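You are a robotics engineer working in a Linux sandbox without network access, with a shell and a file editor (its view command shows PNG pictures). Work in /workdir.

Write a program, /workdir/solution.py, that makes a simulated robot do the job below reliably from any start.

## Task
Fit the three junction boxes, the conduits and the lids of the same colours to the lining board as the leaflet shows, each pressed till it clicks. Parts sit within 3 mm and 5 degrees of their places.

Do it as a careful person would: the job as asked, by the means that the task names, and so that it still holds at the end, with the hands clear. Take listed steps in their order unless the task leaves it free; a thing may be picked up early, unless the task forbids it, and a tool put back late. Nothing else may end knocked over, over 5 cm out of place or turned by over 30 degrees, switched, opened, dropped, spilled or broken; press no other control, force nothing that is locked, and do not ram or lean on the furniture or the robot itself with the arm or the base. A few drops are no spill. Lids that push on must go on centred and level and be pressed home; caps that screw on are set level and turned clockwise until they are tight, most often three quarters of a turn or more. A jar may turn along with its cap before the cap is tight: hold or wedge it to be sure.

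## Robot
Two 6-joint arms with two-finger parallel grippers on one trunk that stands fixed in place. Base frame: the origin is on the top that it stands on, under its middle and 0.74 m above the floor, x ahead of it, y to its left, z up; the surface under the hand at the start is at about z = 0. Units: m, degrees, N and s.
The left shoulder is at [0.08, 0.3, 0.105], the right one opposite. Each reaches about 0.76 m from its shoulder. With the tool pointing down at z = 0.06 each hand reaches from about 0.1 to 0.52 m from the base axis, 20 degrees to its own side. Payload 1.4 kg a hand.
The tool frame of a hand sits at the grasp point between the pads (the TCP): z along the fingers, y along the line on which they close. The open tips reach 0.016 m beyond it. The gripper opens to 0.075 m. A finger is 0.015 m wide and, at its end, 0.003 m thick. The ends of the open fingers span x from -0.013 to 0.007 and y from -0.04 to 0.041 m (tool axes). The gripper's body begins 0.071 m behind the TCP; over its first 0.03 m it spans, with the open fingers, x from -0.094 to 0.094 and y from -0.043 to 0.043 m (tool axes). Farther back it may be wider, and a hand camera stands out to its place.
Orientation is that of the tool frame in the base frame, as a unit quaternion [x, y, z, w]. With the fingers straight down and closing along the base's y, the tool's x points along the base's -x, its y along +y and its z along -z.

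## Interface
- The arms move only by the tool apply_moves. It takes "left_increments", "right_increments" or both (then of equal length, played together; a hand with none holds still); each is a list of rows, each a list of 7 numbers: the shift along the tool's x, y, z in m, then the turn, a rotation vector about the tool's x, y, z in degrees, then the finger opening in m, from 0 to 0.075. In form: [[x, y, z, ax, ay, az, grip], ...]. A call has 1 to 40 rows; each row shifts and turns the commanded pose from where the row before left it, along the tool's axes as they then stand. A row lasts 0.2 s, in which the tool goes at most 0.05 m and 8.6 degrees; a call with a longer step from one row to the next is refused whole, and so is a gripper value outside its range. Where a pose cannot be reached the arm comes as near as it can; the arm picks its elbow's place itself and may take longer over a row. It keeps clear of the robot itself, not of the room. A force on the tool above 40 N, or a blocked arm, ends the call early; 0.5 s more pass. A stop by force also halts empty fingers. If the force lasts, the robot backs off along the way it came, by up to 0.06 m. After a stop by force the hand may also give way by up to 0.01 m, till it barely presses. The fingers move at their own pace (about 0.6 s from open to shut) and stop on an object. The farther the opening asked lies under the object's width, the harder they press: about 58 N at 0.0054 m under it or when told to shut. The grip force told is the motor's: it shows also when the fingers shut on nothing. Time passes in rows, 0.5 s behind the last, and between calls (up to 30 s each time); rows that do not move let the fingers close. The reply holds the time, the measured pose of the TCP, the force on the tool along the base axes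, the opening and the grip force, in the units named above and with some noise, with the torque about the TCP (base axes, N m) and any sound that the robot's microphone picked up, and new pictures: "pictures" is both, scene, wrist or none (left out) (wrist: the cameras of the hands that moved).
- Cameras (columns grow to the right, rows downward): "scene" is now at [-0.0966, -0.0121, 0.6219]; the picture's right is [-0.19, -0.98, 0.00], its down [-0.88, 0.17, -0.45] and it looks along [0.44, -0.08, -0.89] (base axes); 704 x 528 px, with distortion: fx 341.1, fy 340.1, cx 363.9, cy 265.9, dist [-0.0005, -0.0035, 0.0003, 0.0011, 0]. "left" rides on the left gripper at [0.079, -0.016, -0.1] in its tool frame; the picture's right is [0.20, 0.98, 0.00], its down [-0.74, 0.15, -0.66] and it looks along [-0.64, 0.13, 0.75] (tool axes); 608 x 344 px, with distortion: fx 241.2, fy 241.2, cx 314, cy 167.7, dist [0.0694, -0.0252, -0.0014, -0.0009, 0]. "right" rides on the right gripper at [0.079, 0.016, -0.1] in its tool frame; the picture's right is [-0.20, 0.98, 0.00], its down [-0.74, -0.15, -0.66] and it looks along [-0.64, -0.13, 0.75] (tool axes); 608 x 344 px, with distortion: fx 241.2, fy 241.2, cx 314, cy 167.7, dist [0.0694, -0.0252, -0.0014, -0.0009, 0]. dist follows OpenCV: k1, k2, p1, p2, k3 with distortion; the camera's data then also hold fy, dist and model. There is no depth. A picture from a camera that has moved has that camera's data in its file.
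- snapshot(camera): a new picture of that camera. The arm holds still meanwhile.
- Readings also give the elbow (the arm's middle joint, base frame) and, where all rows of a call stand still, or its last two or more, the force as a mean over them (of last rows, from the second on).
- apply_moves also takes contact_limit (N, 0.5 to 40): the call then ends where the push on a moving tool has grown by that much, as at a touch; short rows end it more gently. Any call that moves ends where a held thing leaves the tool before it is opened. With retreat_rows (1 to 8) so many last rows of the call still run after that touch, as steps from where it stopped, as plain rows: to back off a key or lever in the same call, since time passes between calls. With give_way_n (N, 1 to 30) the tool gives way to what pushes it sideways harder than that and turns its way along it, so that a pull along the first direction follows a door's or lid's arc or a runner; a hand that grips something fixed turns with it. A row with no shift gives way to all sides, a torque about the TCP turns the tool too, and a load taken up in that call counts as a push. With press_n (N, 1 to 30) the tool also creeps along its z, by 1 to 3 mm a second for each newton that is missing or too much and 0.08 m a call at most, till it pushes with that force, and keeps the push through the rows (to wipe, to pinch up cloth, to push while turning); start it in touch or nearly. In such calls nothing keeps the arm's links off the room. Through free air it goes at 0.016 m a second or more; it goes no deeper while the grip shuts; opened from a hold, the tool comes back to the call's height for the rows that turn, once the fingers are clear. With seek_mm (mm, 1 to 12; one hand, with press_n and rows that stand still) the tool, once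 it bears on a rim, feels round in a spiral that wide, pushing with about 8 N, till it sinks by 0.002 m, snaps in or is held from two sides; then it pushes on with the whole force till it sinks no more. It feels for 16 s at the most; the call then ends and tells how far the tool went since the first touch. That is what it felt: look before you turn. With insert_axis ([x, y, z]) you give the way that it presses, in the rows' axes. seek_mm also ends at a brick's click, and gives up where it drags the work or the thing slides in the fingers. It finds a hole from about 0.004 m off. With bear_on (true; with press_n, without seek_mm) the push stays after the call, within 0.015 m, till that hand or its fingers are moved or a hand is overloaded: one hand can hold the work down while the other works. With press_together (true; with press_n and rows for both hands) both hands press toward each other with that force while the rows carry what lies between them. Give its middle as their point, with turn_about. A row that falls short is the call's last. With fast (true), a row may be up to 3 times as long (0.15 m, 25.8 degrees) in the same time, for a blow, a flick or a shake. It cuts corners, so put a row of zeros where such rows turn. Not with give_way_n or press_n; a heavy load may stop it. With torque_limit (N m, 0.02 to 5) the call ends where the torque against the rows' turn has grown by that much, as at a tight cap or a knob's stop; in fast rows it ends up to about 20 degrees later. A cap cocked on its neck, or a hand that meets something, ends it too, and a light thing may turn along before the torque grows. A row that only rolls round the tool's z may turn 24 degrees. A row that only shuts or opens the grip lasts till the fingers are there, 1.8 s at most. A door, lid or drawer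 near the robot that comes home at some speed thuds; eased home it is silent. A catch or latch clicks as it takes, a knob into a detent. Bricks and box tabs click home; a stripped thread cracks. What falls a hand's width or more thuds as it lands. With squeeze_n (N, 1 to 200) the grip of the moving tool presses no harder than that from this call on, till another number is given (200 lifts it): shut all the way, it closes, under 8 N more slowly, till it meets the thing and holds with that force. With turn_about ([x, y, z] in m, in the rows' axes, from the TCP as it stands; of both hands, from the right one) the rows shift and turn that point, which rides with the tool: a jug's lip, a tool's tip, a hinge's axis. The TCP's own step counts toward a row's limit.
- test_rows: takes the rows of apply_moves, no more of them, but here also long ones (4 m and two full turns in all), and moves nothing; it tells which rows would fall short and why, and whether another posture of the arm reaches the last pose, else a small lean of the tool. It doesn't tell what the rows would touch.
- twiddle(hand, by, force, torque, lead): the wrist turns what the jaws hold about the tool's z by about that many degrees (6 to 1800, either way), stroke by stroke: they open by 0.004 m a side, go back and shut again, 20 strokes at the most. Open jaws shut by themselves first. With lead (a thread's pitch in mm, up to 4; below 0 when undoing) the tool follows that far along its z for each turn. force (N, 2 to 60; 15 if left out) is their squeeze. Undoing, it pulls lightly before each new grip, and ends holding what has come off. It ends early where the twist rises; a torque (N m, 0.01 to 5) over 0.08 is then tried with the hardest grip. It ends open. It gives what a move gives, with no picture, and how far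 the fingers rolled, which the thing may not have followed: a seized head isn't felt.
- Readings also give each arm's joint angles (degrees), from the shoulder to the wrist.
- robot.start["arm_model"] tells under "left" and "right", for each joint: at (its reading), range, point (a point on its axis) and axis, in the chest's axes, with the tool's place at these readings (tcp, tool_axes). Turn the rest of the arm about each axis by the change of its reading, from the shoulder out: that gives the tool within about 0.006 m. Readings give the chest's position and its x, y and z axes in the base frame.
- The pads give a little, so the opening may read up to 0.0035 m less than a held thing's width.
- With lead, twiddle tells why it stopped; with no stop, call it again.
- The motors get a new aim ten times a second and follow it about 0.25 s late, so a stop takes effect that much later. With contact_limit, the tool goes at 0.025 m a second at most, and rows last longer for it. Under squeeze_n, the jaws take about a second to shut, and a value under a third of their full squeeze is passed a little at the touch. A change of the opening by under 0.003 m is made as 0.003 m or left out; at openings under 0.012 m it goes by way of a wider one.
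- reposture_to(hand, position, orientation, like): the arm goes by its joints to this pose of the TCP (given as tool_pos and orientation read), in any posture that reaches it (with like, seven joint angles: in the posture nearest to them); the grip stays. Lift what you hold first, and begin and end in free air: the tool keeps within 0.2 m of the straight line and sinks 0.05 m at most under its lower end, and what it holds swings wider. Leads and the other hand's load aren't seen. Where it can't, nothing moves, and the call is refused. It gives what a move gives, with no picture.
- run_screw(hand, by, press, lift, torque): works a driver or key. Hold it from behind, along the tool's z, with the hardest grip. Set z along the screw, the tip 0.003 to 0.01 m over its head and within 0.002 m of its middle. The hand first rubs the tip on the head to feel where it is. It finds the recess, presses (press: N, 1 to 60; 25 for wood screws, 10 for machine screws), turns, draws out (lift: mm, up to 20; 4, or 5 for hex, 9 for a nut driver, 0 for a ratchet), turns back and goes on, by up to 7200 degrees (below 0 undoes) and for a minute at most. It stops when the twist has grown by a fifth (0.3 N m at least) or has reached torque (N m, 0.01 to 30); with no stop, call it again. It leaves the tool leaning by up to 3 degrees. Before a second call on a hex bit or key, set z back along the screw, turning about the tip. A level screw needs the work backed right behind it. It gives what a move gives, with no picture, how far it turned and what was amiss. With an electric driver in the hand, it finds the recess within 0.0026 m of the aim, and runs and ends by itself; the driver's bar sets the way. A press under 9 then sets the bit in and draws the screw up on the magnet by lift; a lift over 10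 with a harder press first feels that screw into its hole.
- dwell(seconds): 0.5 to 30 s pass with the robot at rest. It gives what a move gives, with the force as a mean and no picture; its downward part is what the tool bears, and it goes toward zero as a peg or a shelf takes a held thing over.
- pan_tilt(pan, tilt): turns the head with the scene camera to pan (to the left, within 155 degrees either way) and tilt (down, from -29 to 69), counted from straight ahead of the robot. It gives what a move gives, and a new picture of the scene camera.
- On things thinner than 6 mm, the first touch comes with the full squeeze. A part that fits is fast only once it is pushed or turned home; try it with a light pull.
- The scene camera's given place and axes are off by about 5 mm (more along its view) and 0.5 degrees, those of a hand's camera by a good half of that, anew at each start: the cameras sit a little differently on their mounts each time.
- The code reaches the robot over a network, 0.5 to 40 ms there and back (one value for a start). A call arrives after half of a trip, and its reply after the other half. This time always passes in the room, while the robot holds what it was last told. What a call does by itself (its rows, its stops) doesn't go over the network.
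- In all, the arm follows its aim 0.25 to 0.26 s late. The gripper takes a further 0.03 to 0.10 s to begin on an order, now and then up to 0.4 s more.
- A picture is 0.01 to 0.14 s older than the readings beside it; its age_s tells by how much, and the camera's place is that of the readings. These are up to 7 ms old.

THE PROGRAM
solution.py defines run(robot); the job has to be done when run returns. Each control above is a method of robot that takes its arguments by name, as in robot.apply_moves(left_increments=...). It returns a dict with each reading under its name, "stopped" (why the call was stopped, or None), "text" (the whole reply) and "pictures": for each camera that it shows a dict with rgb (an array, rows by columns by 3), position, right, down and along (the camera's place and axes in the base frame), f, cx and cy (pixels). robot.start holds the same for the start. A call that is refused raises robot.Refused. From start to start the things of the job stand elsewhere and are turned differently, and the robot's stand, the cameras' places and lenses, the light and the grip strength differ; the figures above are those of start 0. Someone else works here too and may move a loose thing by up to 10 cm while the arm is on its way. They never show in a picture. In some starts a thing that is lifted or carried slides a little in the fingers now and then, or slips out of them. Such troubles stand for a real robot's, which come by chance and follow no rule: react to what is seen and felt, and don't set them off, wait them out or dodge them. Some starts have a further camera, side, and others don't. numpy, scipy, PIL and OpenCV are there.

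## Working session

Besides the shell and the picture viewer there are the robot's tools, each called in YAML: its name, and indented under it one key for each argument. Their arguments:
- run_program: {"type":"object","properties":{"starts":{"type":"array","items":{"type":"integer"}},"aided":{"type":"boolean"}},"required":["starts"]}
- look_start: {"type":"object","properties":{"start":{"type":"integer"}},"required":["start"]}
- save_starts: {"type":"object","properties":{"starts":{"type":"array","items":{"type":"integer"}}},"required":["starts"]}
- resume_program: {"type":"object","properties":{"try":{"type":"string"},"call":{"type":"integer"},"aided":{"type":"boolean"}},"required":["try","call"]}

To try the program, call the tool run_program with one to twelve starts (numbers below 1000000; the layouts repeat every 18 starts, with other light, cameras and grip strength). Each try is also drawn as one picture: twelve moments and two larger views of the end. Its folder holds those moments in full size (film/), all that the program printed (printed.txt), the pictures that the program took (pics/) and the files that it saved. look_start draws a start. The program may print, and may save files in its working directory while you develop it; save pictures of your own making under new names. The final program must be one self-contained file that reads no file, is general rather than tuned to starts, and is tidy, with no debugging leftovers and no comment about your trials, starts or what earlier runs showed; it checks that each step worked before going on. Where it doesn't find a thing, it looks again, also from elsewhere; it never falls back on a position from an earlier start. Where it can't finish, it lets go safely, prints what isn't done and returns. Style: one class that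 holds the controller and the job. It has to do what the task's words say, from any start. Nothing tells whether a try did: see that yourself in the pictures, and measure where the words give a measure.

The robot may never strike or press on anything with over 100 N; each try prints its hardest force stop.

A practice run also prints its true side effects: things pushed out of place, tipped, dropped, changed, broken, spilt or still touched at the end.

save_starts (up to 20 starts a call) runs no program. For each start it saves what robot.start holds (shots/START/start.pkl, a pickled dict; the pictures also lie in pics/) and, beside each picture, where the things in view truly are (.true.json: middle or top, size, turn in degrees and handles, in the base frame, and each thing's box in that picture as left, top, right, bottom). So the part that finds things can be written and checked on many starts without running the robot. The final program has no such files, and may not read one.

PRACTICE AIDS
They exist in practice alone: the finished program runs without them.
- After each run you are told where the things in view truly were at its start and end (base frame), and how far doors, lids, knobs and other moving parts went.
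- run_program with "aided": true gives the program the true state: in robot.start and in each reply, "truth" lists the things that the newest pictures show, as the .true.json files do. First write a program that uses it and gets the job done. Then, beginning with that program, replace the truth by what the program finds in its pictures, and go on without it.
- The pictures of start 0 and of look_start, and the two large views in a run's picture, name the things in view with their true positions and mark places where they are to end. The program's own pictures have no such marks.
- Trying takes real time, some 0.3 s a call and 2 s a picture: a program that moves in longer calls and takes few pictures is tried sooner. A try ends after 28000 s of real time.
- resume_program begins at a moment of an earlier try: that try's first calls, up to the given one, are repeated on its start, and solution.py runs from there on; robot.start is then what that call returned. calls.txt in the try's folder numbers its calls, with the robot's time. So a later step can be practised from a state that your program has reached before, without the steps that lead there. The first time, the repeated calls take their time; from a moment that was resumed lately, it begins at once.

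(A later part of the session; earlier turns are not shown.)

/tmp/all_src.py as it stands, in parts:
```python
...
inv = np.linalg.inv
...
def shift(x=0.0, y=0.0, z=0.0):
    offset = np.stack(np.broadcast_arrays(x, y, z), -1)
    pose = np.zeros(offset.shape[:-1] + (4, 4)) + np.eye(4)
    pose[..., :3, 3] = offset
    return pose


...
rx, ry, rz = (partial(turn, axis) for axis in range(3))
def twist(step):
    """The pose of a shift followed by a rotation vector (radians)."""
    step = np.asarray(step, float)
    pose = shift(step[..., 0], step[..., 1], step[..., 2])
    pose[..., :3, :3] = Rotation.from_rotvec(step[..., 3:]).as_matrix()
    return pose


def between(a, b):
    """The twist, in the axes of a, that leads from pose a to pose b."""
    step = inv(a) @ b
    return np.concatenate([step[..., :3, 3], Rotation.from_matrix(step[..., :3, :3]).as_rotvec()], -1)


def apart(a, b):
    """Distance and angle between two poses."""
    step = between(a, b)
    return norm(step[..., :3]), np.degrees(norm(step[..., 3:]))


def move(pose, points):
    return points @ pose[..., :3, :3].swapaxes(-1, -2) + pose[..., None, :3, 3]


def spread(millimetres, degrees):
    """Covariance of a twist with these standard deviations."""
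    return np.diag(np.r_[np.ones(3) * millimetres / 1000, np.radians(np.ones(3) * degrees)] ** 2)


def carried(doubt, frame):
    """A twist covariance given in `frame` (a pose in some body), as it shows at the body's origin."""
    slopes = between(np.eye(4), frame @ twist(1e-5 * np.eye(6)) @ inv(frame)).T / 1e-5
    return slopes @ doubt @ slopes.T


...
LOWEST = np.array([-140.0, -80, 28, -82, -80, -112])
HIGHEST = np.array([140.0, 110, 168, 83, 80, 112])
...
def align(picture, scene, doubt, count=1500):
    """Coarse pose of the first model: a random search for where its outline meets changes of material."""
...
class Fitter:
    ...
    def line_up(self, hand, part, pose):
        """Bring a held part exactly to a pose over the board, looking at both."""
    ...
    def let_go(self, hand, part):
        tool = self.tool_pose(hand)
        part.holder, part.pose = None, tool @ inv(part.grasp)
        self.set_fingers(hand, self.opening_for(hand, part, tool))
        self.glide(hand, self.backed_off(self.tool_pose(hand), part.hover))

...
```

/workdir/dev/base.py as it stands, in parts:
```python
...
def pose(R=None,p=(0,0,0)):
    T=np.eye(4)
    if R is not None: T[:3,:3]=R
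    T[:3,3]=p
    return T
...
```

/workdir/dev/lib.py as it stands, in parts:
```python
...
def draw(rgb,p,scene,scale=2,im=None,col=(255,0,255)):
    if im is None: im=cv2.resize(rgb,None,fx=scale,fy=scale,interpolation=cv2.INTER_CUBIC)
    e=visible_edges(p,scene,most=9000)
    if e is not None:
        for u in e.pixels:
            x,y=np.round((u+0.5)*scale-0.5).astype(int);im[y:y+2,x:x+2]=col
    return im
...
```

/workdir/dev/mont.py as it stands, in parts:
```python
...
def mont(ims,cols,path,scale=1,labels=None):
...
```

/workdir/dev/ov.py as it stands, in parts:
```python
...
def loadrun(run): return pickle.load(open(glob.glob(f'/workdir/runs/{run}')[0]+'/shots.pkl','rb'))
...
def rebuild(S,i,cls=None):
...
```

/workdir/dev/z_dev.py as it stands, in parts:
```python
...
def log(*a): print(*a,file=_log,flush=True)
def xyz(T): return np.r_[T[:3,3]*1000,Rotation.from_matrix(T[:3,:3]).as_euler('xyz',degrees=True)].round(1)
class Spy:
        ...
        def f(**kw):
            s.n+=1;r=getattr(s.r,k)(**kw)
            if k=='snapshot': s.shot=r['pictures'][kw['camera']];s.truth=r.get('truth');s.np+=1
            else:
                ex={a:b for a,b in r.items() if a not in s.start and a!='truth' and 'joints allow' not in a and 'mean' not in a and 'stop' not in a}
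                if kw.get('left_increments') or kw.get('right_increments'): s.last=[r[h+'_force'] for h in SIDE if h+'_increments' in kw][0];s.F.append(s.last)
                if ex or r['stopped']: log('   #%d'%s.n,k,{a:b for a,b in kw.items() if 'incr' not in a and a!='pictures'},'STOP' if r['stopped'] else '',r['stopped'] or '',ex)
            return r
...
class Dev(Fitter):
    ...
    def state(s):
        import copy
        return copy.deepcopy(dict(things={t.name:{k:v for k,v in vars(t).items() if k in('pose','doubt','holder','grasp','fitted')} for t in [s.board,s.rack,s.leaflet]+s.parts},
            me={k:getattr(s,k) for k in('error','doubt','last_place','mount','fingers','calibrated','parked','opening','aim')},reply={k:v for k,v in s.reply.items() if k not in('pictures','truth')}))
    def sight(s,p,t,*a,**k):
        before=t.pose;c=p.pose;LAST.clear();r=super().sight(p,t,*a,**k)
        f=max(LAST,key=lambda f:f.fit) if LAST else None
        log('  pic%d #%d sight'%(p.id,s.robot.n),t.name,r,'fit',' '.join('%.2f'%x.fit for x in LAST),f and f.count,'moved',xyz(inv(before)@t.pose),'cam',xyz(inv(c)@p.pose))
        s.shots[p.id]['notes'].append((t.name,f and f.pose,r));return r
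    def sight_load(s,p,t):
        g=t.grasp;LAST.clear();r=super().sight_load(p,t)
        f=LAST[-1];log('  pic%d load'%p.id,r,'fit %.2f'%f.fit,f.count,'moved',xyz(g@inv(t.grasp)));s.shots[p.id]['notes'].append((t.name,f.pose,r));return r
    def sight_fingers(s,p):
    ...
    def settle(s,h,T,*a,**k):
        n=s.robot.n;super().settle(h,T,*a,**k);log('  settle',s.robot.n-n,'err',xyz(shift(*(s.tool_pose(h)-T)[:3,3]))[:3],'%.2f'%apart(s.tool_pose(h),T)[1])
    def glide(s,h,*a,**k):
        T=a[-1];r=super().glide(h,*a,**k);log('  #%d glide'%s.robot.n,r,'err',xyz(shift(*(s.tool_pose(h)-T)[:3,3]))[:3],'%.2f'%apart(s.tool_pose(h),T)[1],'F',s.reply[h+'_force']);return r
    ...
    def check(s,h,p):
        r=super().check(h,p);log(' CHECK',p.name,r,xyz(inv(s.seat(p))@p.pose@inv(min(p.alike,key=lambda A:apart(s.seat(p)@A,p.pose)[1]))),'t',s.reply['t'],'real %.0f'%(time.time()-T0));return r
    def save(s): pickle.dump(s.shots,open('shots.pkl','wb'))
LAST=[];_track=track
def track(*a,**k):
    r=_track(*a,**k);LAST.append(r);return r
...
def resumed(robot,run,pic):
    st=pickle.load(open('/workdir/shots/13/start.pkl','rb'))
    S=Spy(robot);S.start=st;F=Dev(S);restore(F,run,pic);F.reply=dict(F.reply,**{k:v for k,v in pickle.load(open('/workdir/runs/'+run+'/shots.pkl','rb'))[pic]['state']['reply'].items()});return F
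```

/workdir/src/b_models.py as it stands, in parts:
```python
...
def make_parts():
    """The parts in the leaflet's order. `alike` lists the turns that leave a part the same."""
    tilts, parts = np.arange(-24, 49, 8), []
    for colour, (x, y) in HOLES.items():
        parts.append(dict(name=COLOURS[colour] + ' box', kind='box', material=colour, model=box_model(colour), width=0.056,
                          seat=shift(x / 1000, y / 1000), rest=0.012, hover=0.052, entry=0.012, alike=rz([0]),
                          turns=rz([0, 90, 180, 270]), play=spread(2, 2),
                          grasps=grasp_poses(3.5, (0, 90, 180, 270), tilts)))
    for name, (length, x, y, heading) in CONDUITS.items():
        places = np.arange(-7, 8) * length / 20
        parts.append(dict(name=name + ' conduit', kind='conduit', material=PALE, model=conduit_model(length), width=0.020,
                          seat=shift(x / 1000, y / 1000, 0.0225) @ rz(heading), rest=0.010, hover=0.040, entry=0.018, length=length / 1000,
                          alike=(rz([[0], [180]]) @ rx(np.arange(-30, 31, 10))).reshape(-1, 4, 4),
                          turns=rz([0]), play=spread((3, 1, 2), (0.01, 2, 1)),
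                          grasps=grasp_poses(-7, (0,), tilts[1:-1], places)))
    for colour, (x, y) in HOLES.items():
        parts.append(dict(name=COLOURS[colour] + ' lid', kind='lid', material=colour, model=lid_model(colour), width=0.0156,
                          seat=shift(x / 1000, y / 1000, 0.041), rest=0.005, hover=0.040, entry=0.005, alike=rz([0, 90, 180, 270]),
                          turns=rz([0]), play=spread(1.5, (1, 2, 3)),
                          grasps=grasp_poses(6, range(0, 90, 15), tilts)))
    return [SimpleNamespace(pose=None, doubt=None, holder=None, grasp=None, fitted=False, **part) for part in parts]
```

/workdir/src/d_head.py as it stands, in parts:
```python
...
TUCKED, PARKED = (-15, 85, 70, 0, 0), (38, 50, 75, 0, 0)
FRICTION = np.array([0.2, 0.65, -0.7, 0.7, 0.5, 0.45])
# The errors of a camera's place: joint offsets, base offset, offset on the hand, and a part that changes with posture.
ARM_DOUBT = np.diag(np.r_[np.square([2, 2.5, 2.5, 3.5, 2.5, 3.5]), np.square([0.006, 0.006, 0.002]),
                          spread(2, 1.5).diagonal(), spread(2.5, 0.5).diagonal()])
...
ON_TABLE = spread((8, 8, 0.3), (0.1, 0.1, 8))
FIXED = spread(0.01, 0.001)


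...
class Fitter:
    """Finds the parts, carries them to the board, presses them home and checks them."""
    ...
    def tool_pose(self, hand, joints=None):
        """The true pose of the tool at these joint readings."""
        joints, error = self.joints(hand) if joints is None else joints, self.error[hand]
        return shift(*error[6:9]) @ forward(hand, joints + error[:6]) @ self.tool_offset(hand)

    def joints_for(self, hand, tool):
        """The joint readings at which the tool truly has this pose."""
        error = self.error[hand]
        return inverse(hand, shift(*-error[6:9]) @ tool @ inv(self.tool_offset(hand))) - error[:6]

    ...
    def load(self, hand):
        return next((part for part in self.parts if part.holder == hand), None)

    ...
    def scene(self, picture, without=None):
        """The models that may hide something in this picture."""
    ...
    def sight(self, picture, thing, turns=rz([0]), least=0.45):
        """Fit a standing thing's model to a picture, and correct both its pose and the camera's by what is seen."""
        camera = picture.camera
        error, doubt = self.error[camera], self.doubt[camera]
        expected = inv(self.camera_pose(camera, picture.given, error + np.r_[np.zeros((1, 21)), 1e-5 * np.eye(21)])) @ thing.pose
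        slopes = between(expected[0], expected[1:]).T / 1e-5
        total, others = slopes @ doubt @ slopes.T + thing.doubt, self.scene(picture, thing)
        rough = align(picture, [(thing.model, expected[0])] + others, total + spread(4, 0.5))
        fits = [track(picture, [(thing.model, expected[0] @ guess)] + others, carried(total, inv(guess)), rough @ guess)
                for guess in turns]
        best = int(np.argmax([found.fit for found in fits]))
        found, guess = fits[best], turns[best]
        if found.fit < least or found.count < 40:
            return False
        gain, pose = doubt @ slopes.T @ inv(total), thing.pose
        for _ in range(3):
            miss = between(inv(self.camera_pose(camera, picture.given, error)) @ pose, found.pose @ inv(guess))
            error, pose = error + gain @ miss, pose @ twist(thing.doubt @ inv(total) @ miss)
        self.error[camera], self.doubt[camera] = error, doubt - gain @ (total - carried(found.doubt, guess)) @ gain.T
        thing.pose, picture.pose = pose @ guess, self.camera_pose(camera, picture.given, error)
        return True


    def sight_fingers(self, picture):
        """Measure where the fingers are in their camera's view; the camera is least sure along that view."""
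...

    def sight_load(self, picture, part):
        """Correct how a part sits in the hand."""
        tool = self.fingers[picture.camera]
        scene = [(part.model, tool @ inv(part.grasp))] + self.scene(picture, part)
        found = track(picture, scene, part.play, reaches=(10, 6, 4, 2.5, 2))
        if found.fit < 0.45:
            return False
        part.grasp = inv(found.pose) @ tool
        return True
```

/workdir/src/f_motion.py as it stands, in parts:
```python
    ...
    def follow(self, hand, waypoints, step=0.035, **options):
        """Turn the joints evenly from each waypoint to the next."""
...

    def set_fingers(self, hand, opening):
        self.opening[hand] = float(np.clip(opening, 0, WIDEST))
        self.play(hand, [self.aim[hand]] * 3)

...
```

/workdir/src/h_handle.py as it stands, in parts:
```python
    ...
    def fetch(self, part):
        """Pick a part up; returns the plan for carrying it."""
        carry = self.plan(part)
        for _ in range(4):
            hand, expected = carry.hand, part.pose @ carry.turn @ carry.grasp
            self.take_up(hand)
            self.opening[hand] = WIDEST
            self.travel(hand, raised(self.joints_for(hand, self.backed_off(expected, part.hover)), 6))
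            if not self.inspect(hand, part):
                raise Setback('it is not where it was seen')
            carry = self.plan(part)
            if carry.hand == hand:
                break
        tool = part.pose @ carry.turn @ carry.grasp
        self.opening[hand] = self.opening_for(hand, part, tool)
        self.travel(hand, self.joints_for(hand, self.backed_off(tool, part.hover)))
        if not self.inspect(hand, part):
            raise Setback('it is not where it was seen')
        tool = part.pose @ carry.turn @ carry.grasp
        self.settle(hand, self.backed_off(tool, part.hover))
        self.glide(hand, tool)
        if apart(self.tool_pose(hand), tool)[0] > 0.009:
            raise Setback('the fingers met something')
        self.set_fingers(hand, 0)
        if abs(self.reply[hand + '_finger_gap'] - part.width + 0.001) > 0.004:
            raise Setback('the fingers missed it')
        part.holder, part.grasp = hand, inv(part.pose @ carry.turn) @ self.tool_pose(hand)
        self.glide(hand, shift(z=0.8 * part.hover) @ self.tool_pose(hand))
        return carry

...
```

View /workdir/view/a.png

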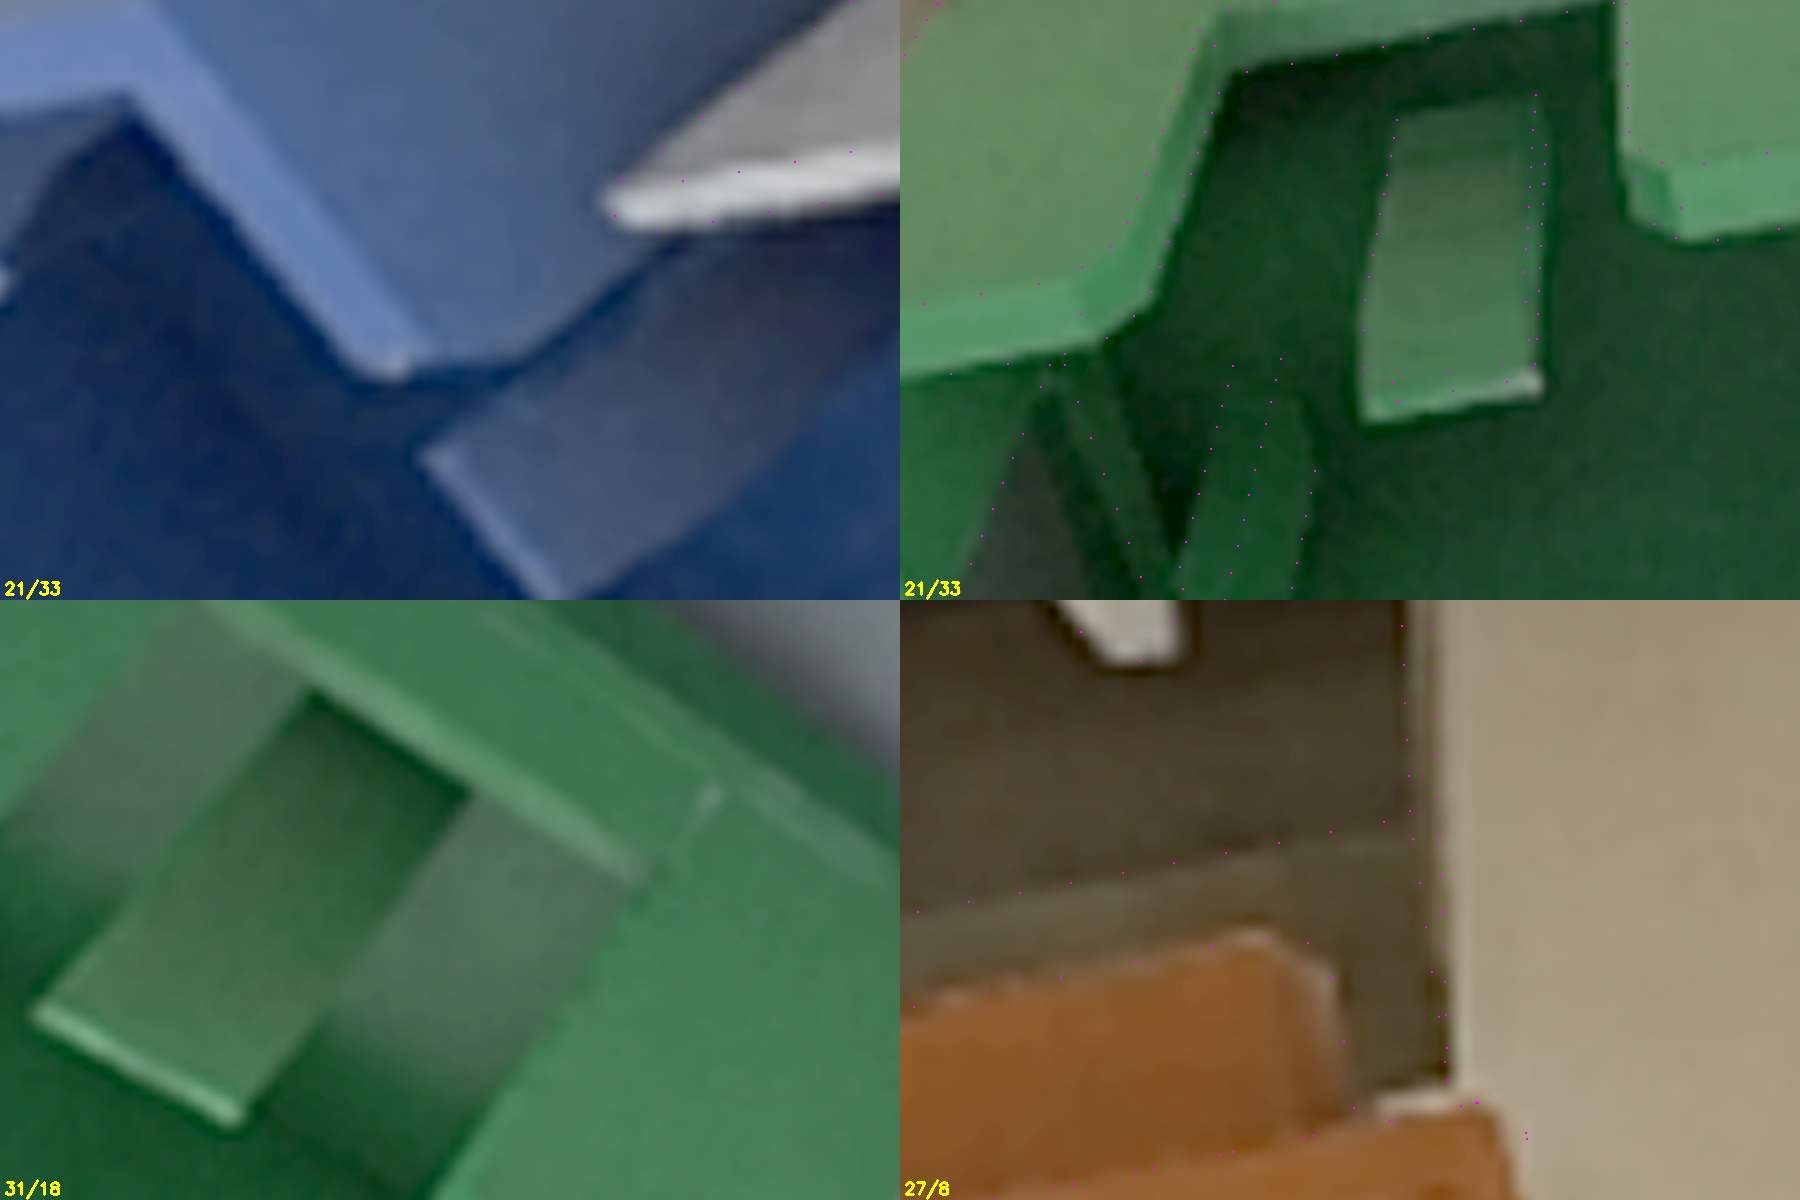

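```bash
cd /workdir; python3 - <<'E'
s=open('src/b_models.py').read()
s=s.replace("turns=rz([0, 90, 180, 270]), play=spread(2, 2),","turns=rz([0, 90, 180, 270]), spin=0,")
s=s.replace("turns=rz([0]), play=spread((3, 1, 2), (0.01, 2, 1)),","turns=rz([0]), spin=0,")
s=s.replace("turns=rz([0]), play=spread(1.5, (1, 2, 3)),","turns=rz([0]), spin=3,")
s=s.replace("holder=None, grasp=None, fitted","holder=None, grasp=None, taken=None, fitted")
open('src/b_models.py','w').write(s)
s=open('src/d_head.py').read()
s=s.replace("""        scene = [(part.model, tool @ inv(part.grasp))] + self.scene(picture, part)
        found = track(picture, scene, part.play, reaches=(10, 6, 4, 2.5, 2))
""","""        scene = [(part.model, tool @ inv(part.taken))] + self.scene(picture, part)
        doubt = carried(IN_FINGERS, part.taken) + spread(0, (0, 0, part.spin))
        found = track(picture, scene, doubt, tool @ inv(part.grasp), (10, 6, 4, 2.5, 2))
""")
s=s.replace("""FIXED = spread(0.01, 0.001)
""","""IN_FINGERS = spread((2, 0.4, 2), (0.3, 1.5, 0.3))
FIXED = spread(0.01, 0.001)
""").replace("""0.5, 0.45])
""","""0.5, 0.45])
STIFFNESS = np.array([80, 80, 80, 10, 10, 10])  # N m per radian
""")
open('src/d_head.py','w').write(s)
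s=open('src/f_motion.py').read()
s=s.replace('''    def set_fingers''','''    def bear_down(self, hand, tool, point, force, sway=0.0):
        """Aim the soft joints so that, at this pose, they push a point straight down; the push may sway as it fades."""
        fade = sway * np.linspace(1, 0, 13 if sway else 2)
        phase = np.arange(len(fade)) * np.pi / 2.5
        swayed = shift(*point) @ shift(0.004 * fade * np.cos(phase), 0.004 * fade * np.sin(phase)) @ rz(2.5 * fade * np.sin(0.7 * phase + 1))
        joints, nudges = self.joints_for(hand, tool), np.degrees(1e-4) * np.eye(6)
        levers = (move(self.tool_pose(hand, joints + nudges) @ inv(tool), point)[:, 0, 2] - point[2]) / 1e-4
        path = self.joints_for(hand, swayed @ shift(*-point) @ tool) - np.degrees(force * levers / STIFFNESS)
        path += np.outer(2 * fade * (-1) ** np.arange(len(fade)), FRICTION)
        return self.follow(hand, np.clip(path, LOWEST, HIGHEST))

    def set_fingers''')
open('src/f_motion.py','w').write(s)
s=open('src/h_handle.py').read()
s=s.replace("""        part.holder, part.grasp = hand, inv(part.pose @ carry.turn) @ self.tool_pose(hand)
""","""        part.holder = hand
        part.grasp = part.taken = carry.grasp @ twist(between(tool, self.tool_pose(hand)) * (1, 0, 1, 0, 1, 0))
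""")
open('src/h_handle.py','w').write(s)
s=open('dev/z_dev.py').read()
s=s.replace("'grasp','fitted')","'grasp','taken','fitted')")
open('dev/z_dev.py','w').write(s)
E
cat > dev/t31.py <<'E'
from ov import *
for run in sys.argv[1:]:
  S=loadrun(run);taken=None
  for i,s in enumerate(S):
    if s['camera']=='scene': continue
    F,p=rebuild(S,i);part=F.load(p.camera)
    if part is None: taken=None;continue
    if taken is None:
        g=min(part.grasps,key=lambda g:apart(g,part.grasp)[1]);taken=g@twist(between(g,part.grasp)*(1,0,1,0,1,0));last=taken;print(run,part.name)
    old=[T for n,T,ok in s['notes'] if n==part.name][0];ob=[T for n,T,ok in s['notes'] if n=='board']
    part.taken=taken;part.grasp=last;L=[];tr=track
    import lib
    def tk(*a,**k): r=tr(*a,**k);L.append(r);return r
    lib.track=tk;ok=F.sight_load(p,part);last=part.grasp;f=L[-1];F.sight(p,F.board);lib.track=tr
    if not ob: continue
    seat=lambda X:xyz(min(inv(part.seat@part.alike)@X,key=lambda Y:apart(np.eye(4),Y)[1]))
    print(i,'fit %.2f %.2f'%(f.fit,L[-1].fit),'in tool',xyz(inv(part.grasp)@taken),'old',seat(inv(ob[0])@old),'new',seat(inv(L[-1].pose)@f.pose))
E
cd dev; OMP_NUM_THREADS=1 python3 t31.py 014_start27 014_start31 | cut -c1-200
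```

```text
014_start27 orange box
8 fit 0.76 0.83 in tool [-0.3  0.  -0.3 -0.   0.4  0. ] old [ 5.2 -4.1 38.3 -1.3 -1.2  0.2] new [ 5.9 -3.8 38.2 -1.1 -1.9 -0.8]
9 fit 0.75 0.75 in tool [-0.3  0.  -0.3 -0.   0.5  0. ] old [ 3.1 -3.4 19.  -0.4 -0.2  0.6] new [ 4.2 -2.8 18.8 -0.2 -1.  -1.1]
10 fit 0.76 0.74 in tool [-0.2  0.1 -0.3 -0.   0.4  0. ] old [ 1.9  0.  20.3 -0.  -0.1  0.3] new [ 3.1  0.7 20.1  0.2 -1.  -1.6]
11 fit 0.75 0.75 in tool [-0.2  0.1 -0.3 -0.   0.5  0. ] old [ 1.7 -0.8 19.7 -0.1 -0.1  0.2] new [ 2.9 -0.1 19.5  0.1 -0.9 -1.9]
12 fit 0.77 0.80 in tool [-0.3  0.  -0.5 -0.   0.8  0. ] old [ 2.5  7.8 33.3  2.3 -0.4  0. ] new [ 3.6  8.3 33.2  2.5 -1.4 -1.9]
13 fit 0.73 0.75 in tool [-0.4  0.  -0.3 -0.   0.7  0. ] old [ 1.2  0.  18.2 -0.2 -0.2  0.3] new [ 2.5  0.9 17.9  0.2 -1.1 -1.9]
14 fit 0.71 0.74 in tool [-0.4  0.  -0.2 -0.   0.6  0. ] old [ 2.4 -1.8 18.5 -0.2 -0.1 -0. ] new [ 3.7 -0.8 18.2  0.3 -1.  -2.2]
15 fit 0.72 0.73 in tool [-0.3  0.  -0.4 -0.   0.7  0. ] old [ 3.2  0.4 23.1  0.3 -0.1  0.2] new [ 4.6  1.3 22.8  0.7 -1.1 -2. ]
16 fit 0.79 0.81 in tool [-0.3 -0.  -0.6  0.   1.1  0. ] old [ 9.7  9.3 33.3  2.8 -1.4 -0.2] new [11.   9.8 33.2  3.1 -2.3 -2.2]
17 fit 0.69 0.78 in tool [-0.5  0.  -0.2 -0.   0.8  0. ] old [ 0.7 -0.9 18.2 -0.3 -0.2  0.3] new [ 2.   0.1 17.8  0.3 -1.1 -1.9]
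18 fit 0.73 0.74 in tool [-0.3 -0.  -0.5 -0.   1.1  0. ] old [ 1.5  0.1 19.1 -0.  -0.   0.1] new [ 2.9  0.9 18.9  0.4 -1.  -2.1]
19 fit 0.74 0.72 in tool [-0.3 -0.  -0.5 -0.   1.1  0. ] old [ 2.  -0.2 20.   0.  -0.1  0.1] new [ 3.4  0.6 19.8  0.4 -1.1 -2.2]
014_start31 orange box
8 fit 0.82 0.87 in tool [ 0.2  0.4  0.6  0.  -0.3  0.1] old [-0.1  0.  47.3 -0.2 -1.2 -0.2] new [-0.1  0.1 47.4 -0.2 -1.3 -0.1]
9 fit 0.77 0.83 in tool [ 0.2  0.3  0.5  0.  -0.3  0.1] old [-2.1  0.1 19.2 -0.1  0.1  0.2] new [-2.1  0.2 19.2 -0.1  0.   0.3]
10 fit 0.81 0.86 in tool [ 0.3  0.3  0.5  0.1 -0.3  0.1] old [-0.6 -0.4 20.7 -0.3 -0.4 -0. ] new [-0.6 -0.3 20.7 -0.2 -0.4  0.1]
014_start31 blue box
17 fit 0.53 0.80 in tool [ 1.9 -0.   0.9 -0.   0.5  0. ] old [ 5.4 -4.4 40.  -0.3 -3.1 -0.7] new [ 4.4 -4.4 39.3 -0.2 -0.7 -0.6]
18 fit 0.53 0.55 in tool [ 2.  -0.   0.8  0.   0.3  0. ] old [ 6.3 -0.6 32.  -0.4 -2.6 -0.3] new [ 5.  -0.4 31.3  0.2  0.6  0.1]
19 fit 0.39 0.72 in tool [ 2.  -0.   0.8  0.   0.3  0. ] old [-2.9 -0.   5.   0.2 -0.5 -0.7] new [-3.1  0.2  2.9  0.5  4.1 -0.1]
20 fit 0.36 0.73 in tool [ 2.  -0.   0.8  0.   0.3  0. ] old [-2.   1.  18.1 -0.  -2.4 -0.6] new [-2.4  1.3 18.4  0.4  4.3  0.6]
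21 fit 0.38 0.75 in tool [ 2.  -0.   0.8  0.   0.3  0. ] old [-0.3 -1.5 26.3 -0.1 -2.2  0. ] new [-2.8 -0.9 27.   0.9  5.9  1.1]
22 fit 0.33 0.79 in tool [ 2.  -0.   0.8  0.   0.3  0. ] old [ 0.  -0.1 20.7 -0.4 -0.2 -0.4] new [-2.5  0.5 21.4  0.9  8.3  0.8]
23 fit 0.32 0.76 in tool [ 2.  -0.   0.8  0.   0.3  0. ] old [ 0.5 -0.3 20.2 -0.1 -0.1  0.1] new [-2.   0.3 21.   1.3  8.6  1.3]
24 fit 0.33 0.76 in tool [ 2.  -0.   0.8  0.   0.3  0. ] old [-0.  -1.2 25.2  0.7 -0.3 -0.3] new [-2.5 -0.6 25.8  2.   8.3  1. ]
25 fit 0.36 0.81 in tool [ 2.  -0.   0.8  0.   0.3  0. ] old [ 0.  -1.5 19.4  0.   0.3  0. ] new [-2.5 -0.9 20.1  1.2  8.5  1. ]
26 fit 0.31 0.77 in tool [ 2.  -0.   0.8  0.   0.3  0. ] old [-0.  -0.4 19.4 -0.3 -0.  -0.2] new [-2.6  0.2 20.1  1.   8.6  0.9]
014_start31 green box
30 fit 0.69 0.86 in tool [ 0.9  0.   0.9 -0.   1.5  0. ] old [-1.9 -1.3 43.5  0.3 -0.1 -0.3] new [-2.4 -1.1 42.4  0.6  1.3 -0. ]
31 fit 0.70 0.87 in tool [1.1 0.1 0.5 0.  1.4 0. ] old [-1.1 -0.5 19.  -0.1  0.5  0.1] new [-1.3 -0.2 18.2  0.2  1.4  0.4]
32 fit 0.70 0.88 in tool [ 1.   0.1  0.5 -0.   1.2  0. ] old [ 0.7  1.2 20.2  0.2 -0.   0. ] new [ 0.6  1.4 19.6  0.5  0.6  0.2]
33 fit 0.71 0.86 in tool [1.1 0.1 0.5 0.  1.3 0. ] old [-0.8 -0.7 20.9  0.   0.5 -0.3] new [-0.8 -0.3 20.8  0.2  0.6  0. ]
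```

```bash
cd /workdir/dev; cat > t32.py <<'E'
from ov import *
S=loadrun('014_start31');ims=[];taken=None
for i in (17,18,20,24):
    F,p=rebuild(S,i);part=F.load(p.camera)
    if taken is None: g=min(part.grasps,key=lambda g:apart(g,part.grasp)[1]);taken=g@twist(between(g,part.grasp)*(1,0,1,0,1,0))
    tool=F.fingers[p.camera];sc=[(part.model,tool@inv(taken))]+F.scene(p,part);D=carried(spread((6,0.4,6),(0.3,10,0.3)),taken)
    R=[]
    for a in (-12,-8,-4,0,4,8,12):
        f=track(p,sc,D,tool@ry(a)@inv(taken),(10,6,4,2.5,2));R.append(f);print(i,a,'%.2f'%f.fit,xyz(inv(tool)@f.pose@taken))
    f=track(p,sc,D,align(p,sc,D+spread(.1,.1)));print(i,'align %.2f'%f.fit,xyz(inv(tool)@f.pose@taken))
    f=max(R+[f],key=lambda f:f.fit);im=draw(p.rgb,p,[(part.model,f.pose)]+sc[1:],4)[240:960,800:1700];ims.append((255*(im/255)**.6).astype(np.uint8))
mont(ims,2,'/workdir/view/a.png',1,[17,18,20,24])
E
OMP_NUM_THREADS=1 python3 t32.py
```

```text
17 -12 0.55 [ 1.6 -0.   1.5 -0.  -0.5  0.1]
17 -8 0.59 [ 1.8 -0.   1.4 -0.  -0.3  0. ]
17 -4 0.58 [ 1.8 -0.   1.4 -0.  -0.3  0. ]
17 0 0.59 [ 2.2 -0.   0.3  0.   1.5 -0. ]
17 4 0.58 [ 2.2 -0.   0.2  0.   1.6 -0. ]
17 8 0.48 [ 2.5 -0.  -0.6  0.   2.9  0. ]
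17 12 0.38 [ 2.6 -0.1 -1.4  0.   4.2 -0. ]
17 align 0.44 [ 1.8  0.   2.4  0.1 -2.5  0. ]
18 -12 0.57 [ 1.7 -0.   1.5 -0.  -1.1  0.1]
18 -8 0.58 [ 1.9 -0.   1.5 -0.  -1.   0.1]
18 -4 0.59 [ 1.9 -0.   1.4 -0.  -1.   0. ]
18 0 0.57 [ 2.3 -0.   0.2  0.   1.   0. ]
18 4 0.56 [ 2.4 -0.   0.1  0.   1.1  0. ]
18 8 0.49 [ 2.6  0.  -0.5  0.   2.1  0.1]
18 12 0.43 [ 2.7 -0.1 -1.3 -0.   3.5  0. ]
18 align 0.58 [ 1.9 -0.   1.5 -0.  -1.   0.1]
20 -12 0.58 [  2.   -0.1   0.5  -0.  -10.4   0.1]
20 -8 0.53 [ 1.8  0.1 -0.4  0.  -7.8  0.1]
20 -4 0.54 [ 2.1  0.1 -0.9  0.  -7.9  0.1]
20 0 0.40 [ 1.4 -0.2 -1.9 -0.  -2.7  0. ]
20 4 0.38 [ 1.5 -0.3 -2.9 -0.  -0.6 -0. ]
20 8 0.35 [ 1.6 -0.2 -4.1 -0.   1.8  0. ]
20 12 0.29 [ 1.1 -0.2 -3.1 -0.   2.5  0. ]
20 align 0.60 [  2.1  -0.    0.5  -0.  -10.4   0.1]
24 -12 0.58 [ 1.8 -0.   0.  -0.  -8.5  0.1]
24 -8 0.53 [ 1.7 -0.1 -0.9 -0.  -5.9  0.1]
24 -4 0.53 [ 1.7 -0.  -0.9 -0.  -5.8  0.1]
24 0 0.48 [ 1.7  0.  -1.5  0.  -4.5  0.1]
24 4 0.37 [ 1.7 -0.2 -3.  -0.  -0.7  0. ]
24 8 0.38 [ 1.9 -0.1 -4.2 -0.   1.5  0.1]
24 12 0.32 [ 1.3 -0.2 -3.6 -0.   4.   0.1]
24 align 0.53 [ 1.7 -0.1 -0.9 -0.  -5.9  0.1]
```

View /workdir/view/a.png

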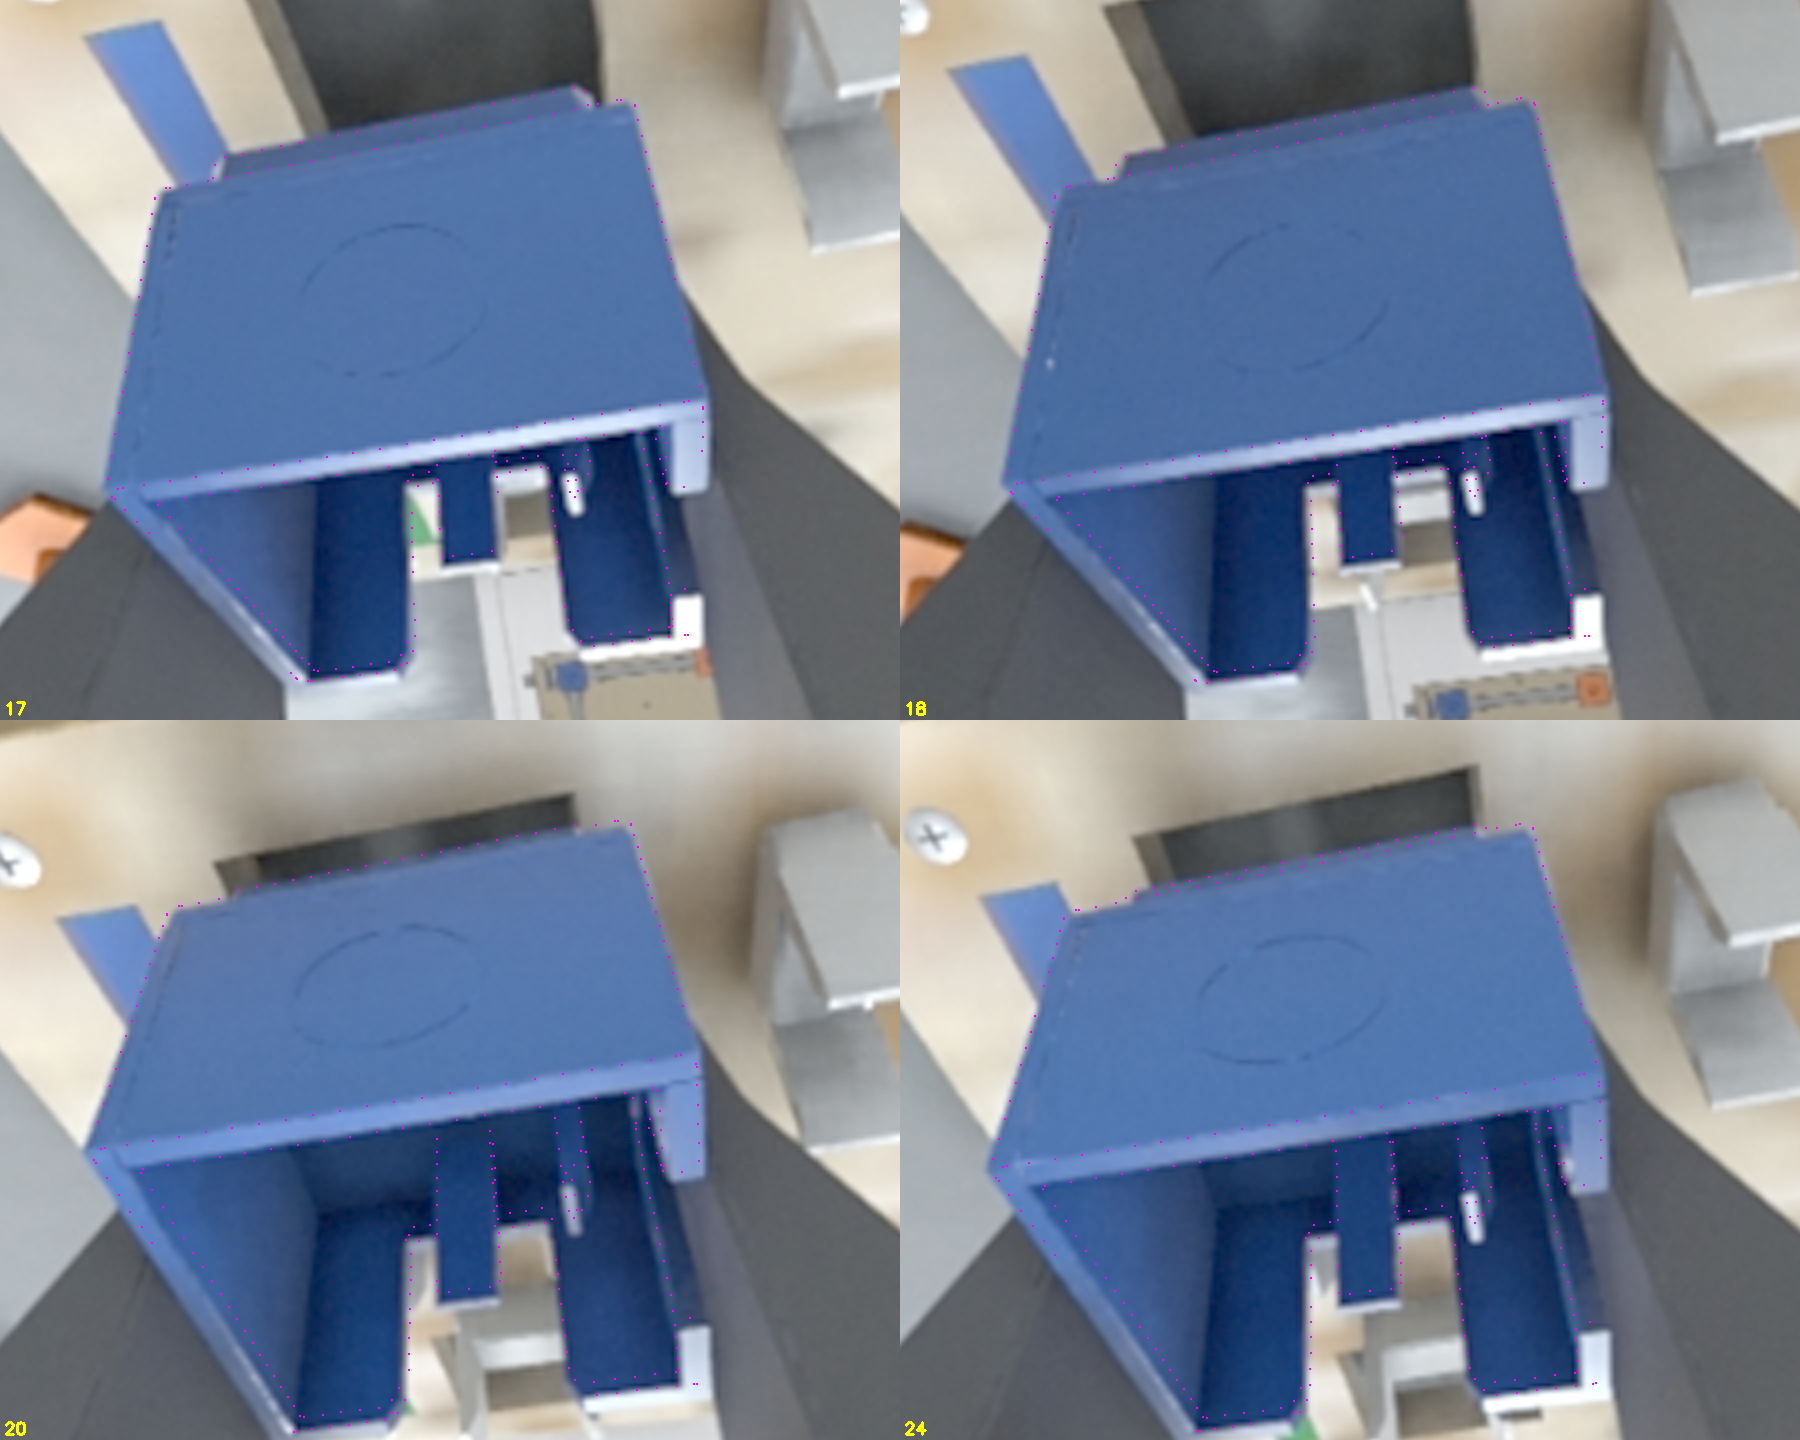

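```bash
cd /workdir; python3 - <<'E'
s=open('src/d_head.py').read()
a=s.index('    def sight_load')
s=s[:a]+'''    def sight_load(self, picture, part):
        """Correct how a part sits in the hand: the pads centre and square it, but it can slide and swivel between them."""
        tool, fits = self.fingers[picture.camera], []
        scene = [(part.model, tool @ inv(part.taken))] + self.scene(picture, part)
        doubt = carried(IN_FINGERS, part.taken) + spread(0, (0, 0, part.spin))
        for slip in (np.eye(4), ry(-7), ry(7), shift(z=0.006), shift(0.005), shift(-0.005), ry(-15), ry(15)):
            fits.append(track(picture, scene, doubt * (4 if fits else 1), tool @ slip @ inv(part.grasp), (10, 6, 4, 2.5, 2)))
            if fits[-1].fit > 0.68:
                break
        found = max(fits, key=lambda found: found.fit + 0.04 * (found is fits[0]))
        if found.fit < 0.45:
            return False
        part.grasp = inv(found.pose) @ tool
        return True

'''
s=s.replace("        return True\n\n\n    def sight_fingers","        return True\n\n    def sight_fingers")
open('src/d_head.py','w').write(s)
s=open('dev/z_dev.py').read()
s=s.replace("f=LAST[-1];log('  pic%d load'%p.id,r,'fit %.2f'%f.fit,f.count,'moved',xyz(g@inv(t.grasp)))","f=max(LAST,key=lambda f:f.fit+0.04*(f is LAST[0]));log('  pic%d load'%p.id,r,'fit',' '.join('%.2f'%x.fit for x in LAST),f.count,'in tool',xyz(inv(t.grasp)@t.taken))")
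open('dev/z_dev.py','w').write(s)
E
cat > dev/r2.py <<'E'
def run(robot):
    F=resumed(robot,'014_start27',11);h='right';part=F.parts[0];seat=F.seat(part)
    g=min(part.grasps,key=lambda g:apart(g,part.grasp)[1]);part.taken=part.grasp=g
    def off(): return inv(seat)@F.tool_pose(h)@inv(part.grasp)
    def show(tag):
        r=F.reply;log(tag,'t',r['t'],'part',xyz(off()),'F',r[h+'_force'],'T',r[h+'_torque'])
    def quiet(T): Fitter.settle(F,h,T@part.grasp)
    def lift(): Fitter.glide(F,h,seat@shift(z=0.021)@part.grasp)
    def bear(S,f,sway):
        P=S@shift(z=off()[2,3]);F.bear_down(h,P@part.grasp,P[:3,3],f,sway);show('   bear %s %s'%(f,sway))
    F.line_up(h,part,seat@shift(z=0.02))
    for dx,dy,yaw in ((0,0,0),(3,0,0),(0,3,0),(-3,0,0),(0,-3,0),(3,3,2),(5,0,0),(0,-5,0)):
        S=seat@shift(dx/1000,dy/1000)@rz(yaw);quiet(S@shift(z=0.018));show('hover %s %s %s'%(dx,dy,yaw))
        Fitter.glide(F,h,S@shift(z=0.010)@part.grasp,step=0.003);show('   rim')
        bear(S,8,0)
        if off()[2,3]>0.005: bear(S,8,1)
        if off()[2,3]>0.005: bear(S,8,2)
        lift()
    F.line_up(h,part,seat@shift(z=0.02));Fitter.glide(F,h,seat@shift(z=0.010)@part.grasp,step=0.003)
    bear(seat,8,0.5)
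    for f in (12,16,20,24,28,32,36):
        bear(seat,f,0)
        if F.snaps: break
    bear(seat,0,0);F.let_go(h,part);F.check(h,part);F.save()
E
./mk r2
```

```text
(no output)
```

resume_program:
  try: "014_start27"
  call: 42

```text
start 27: the program crashed; ended at 306 s after 93 calls; force stops 0; side effects: sb box orange is still touched; picture: runs/017_start27/film.png
truly, at the start (base frame, m): junction box middle [0.325, -0.225, 0.027], turned 159.0 degrees; box lid middle [0.426, -0.39, 0.014], turned -41.0 degrees; junction box middle [0.531, -0.231, 0.027], turned -9.0 degrees; box lid middle [0.268, -0.33, 0.014], turned 59.0 degrees; junction box middle [0.175, -0.241, 0.027], turned -172.0 degrees; long conduit middle [0.301, 0.535, 0.01], turned -175.0 degrees; medium conduit middle [0.479, 0.289, 0.01], turned 178.0 degrees; short conduit middle [0.239, 0.331, 0.01], turned -104.0 degrees; leaflet middle [0.559, 0.047, 0.133], turned -91.0 degrees; insulating tape middle [0.71, 0.55, 0.01], turned -90.0 degrees
truly, at the end (base frame, m): junction box middle [0.392, 0.245, 0.196], turned -87.0 degrees; box lid middle [0.426, -0.39, 0.014], turned -41.0 degrees; junction box middle [0.531, -0.231, 0.027], turned -9.0 degrees; box lid middle [0.268, -0.33, 0.014], turned 59.0 degrees; junction box middle [0.175, -0.241, 0.027], turned -172.0 degrees; box lid middle [0.152, -0.401, 0.014], turned -54.0 degrees; long conduit middle [0.301, 0.535, 0.01], turned -175.0 degrees; medium conduit middle [0.479, 0.289, 0.01], turned 178.0 degrees; short conduit middle [0.239, 0.331, 0.01], turned -104.0 degrees; leaflet middle [0.559, 0.047, 0.133], turned -91.0 degrees
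Traceback (most recent call last):
  File "solution.py", line 1232, in run
    bear(seat,f,0)
    ~~~~^^^^^^^^^^
  File "solution.py", line 1220, in bear
    P=S@shift(z=off()[2,3]);F.bear_down(h,P@part.grasp,P[:3,3],f,sway);show('   bear %s %s'%(f,sway))
                            ~~~~~~~~~~~^^^^^^^^^^^^^^^^^^^^^^^^^^^^^^^
  File "solution.py", line 906, in bear_down
    return self.follow(hand, np.clip(path, LOWEST, HIGHEST))
           ~~~~~~~~~~~^^^^^^^^^^^^^^^^^^^^^^^^^^^^^^^^^^^^^^
  File "solution.py", line 868, in follow
    raise Setback('a pose is out of reach')
<run_path>.Setback: a pose is out of reach
```

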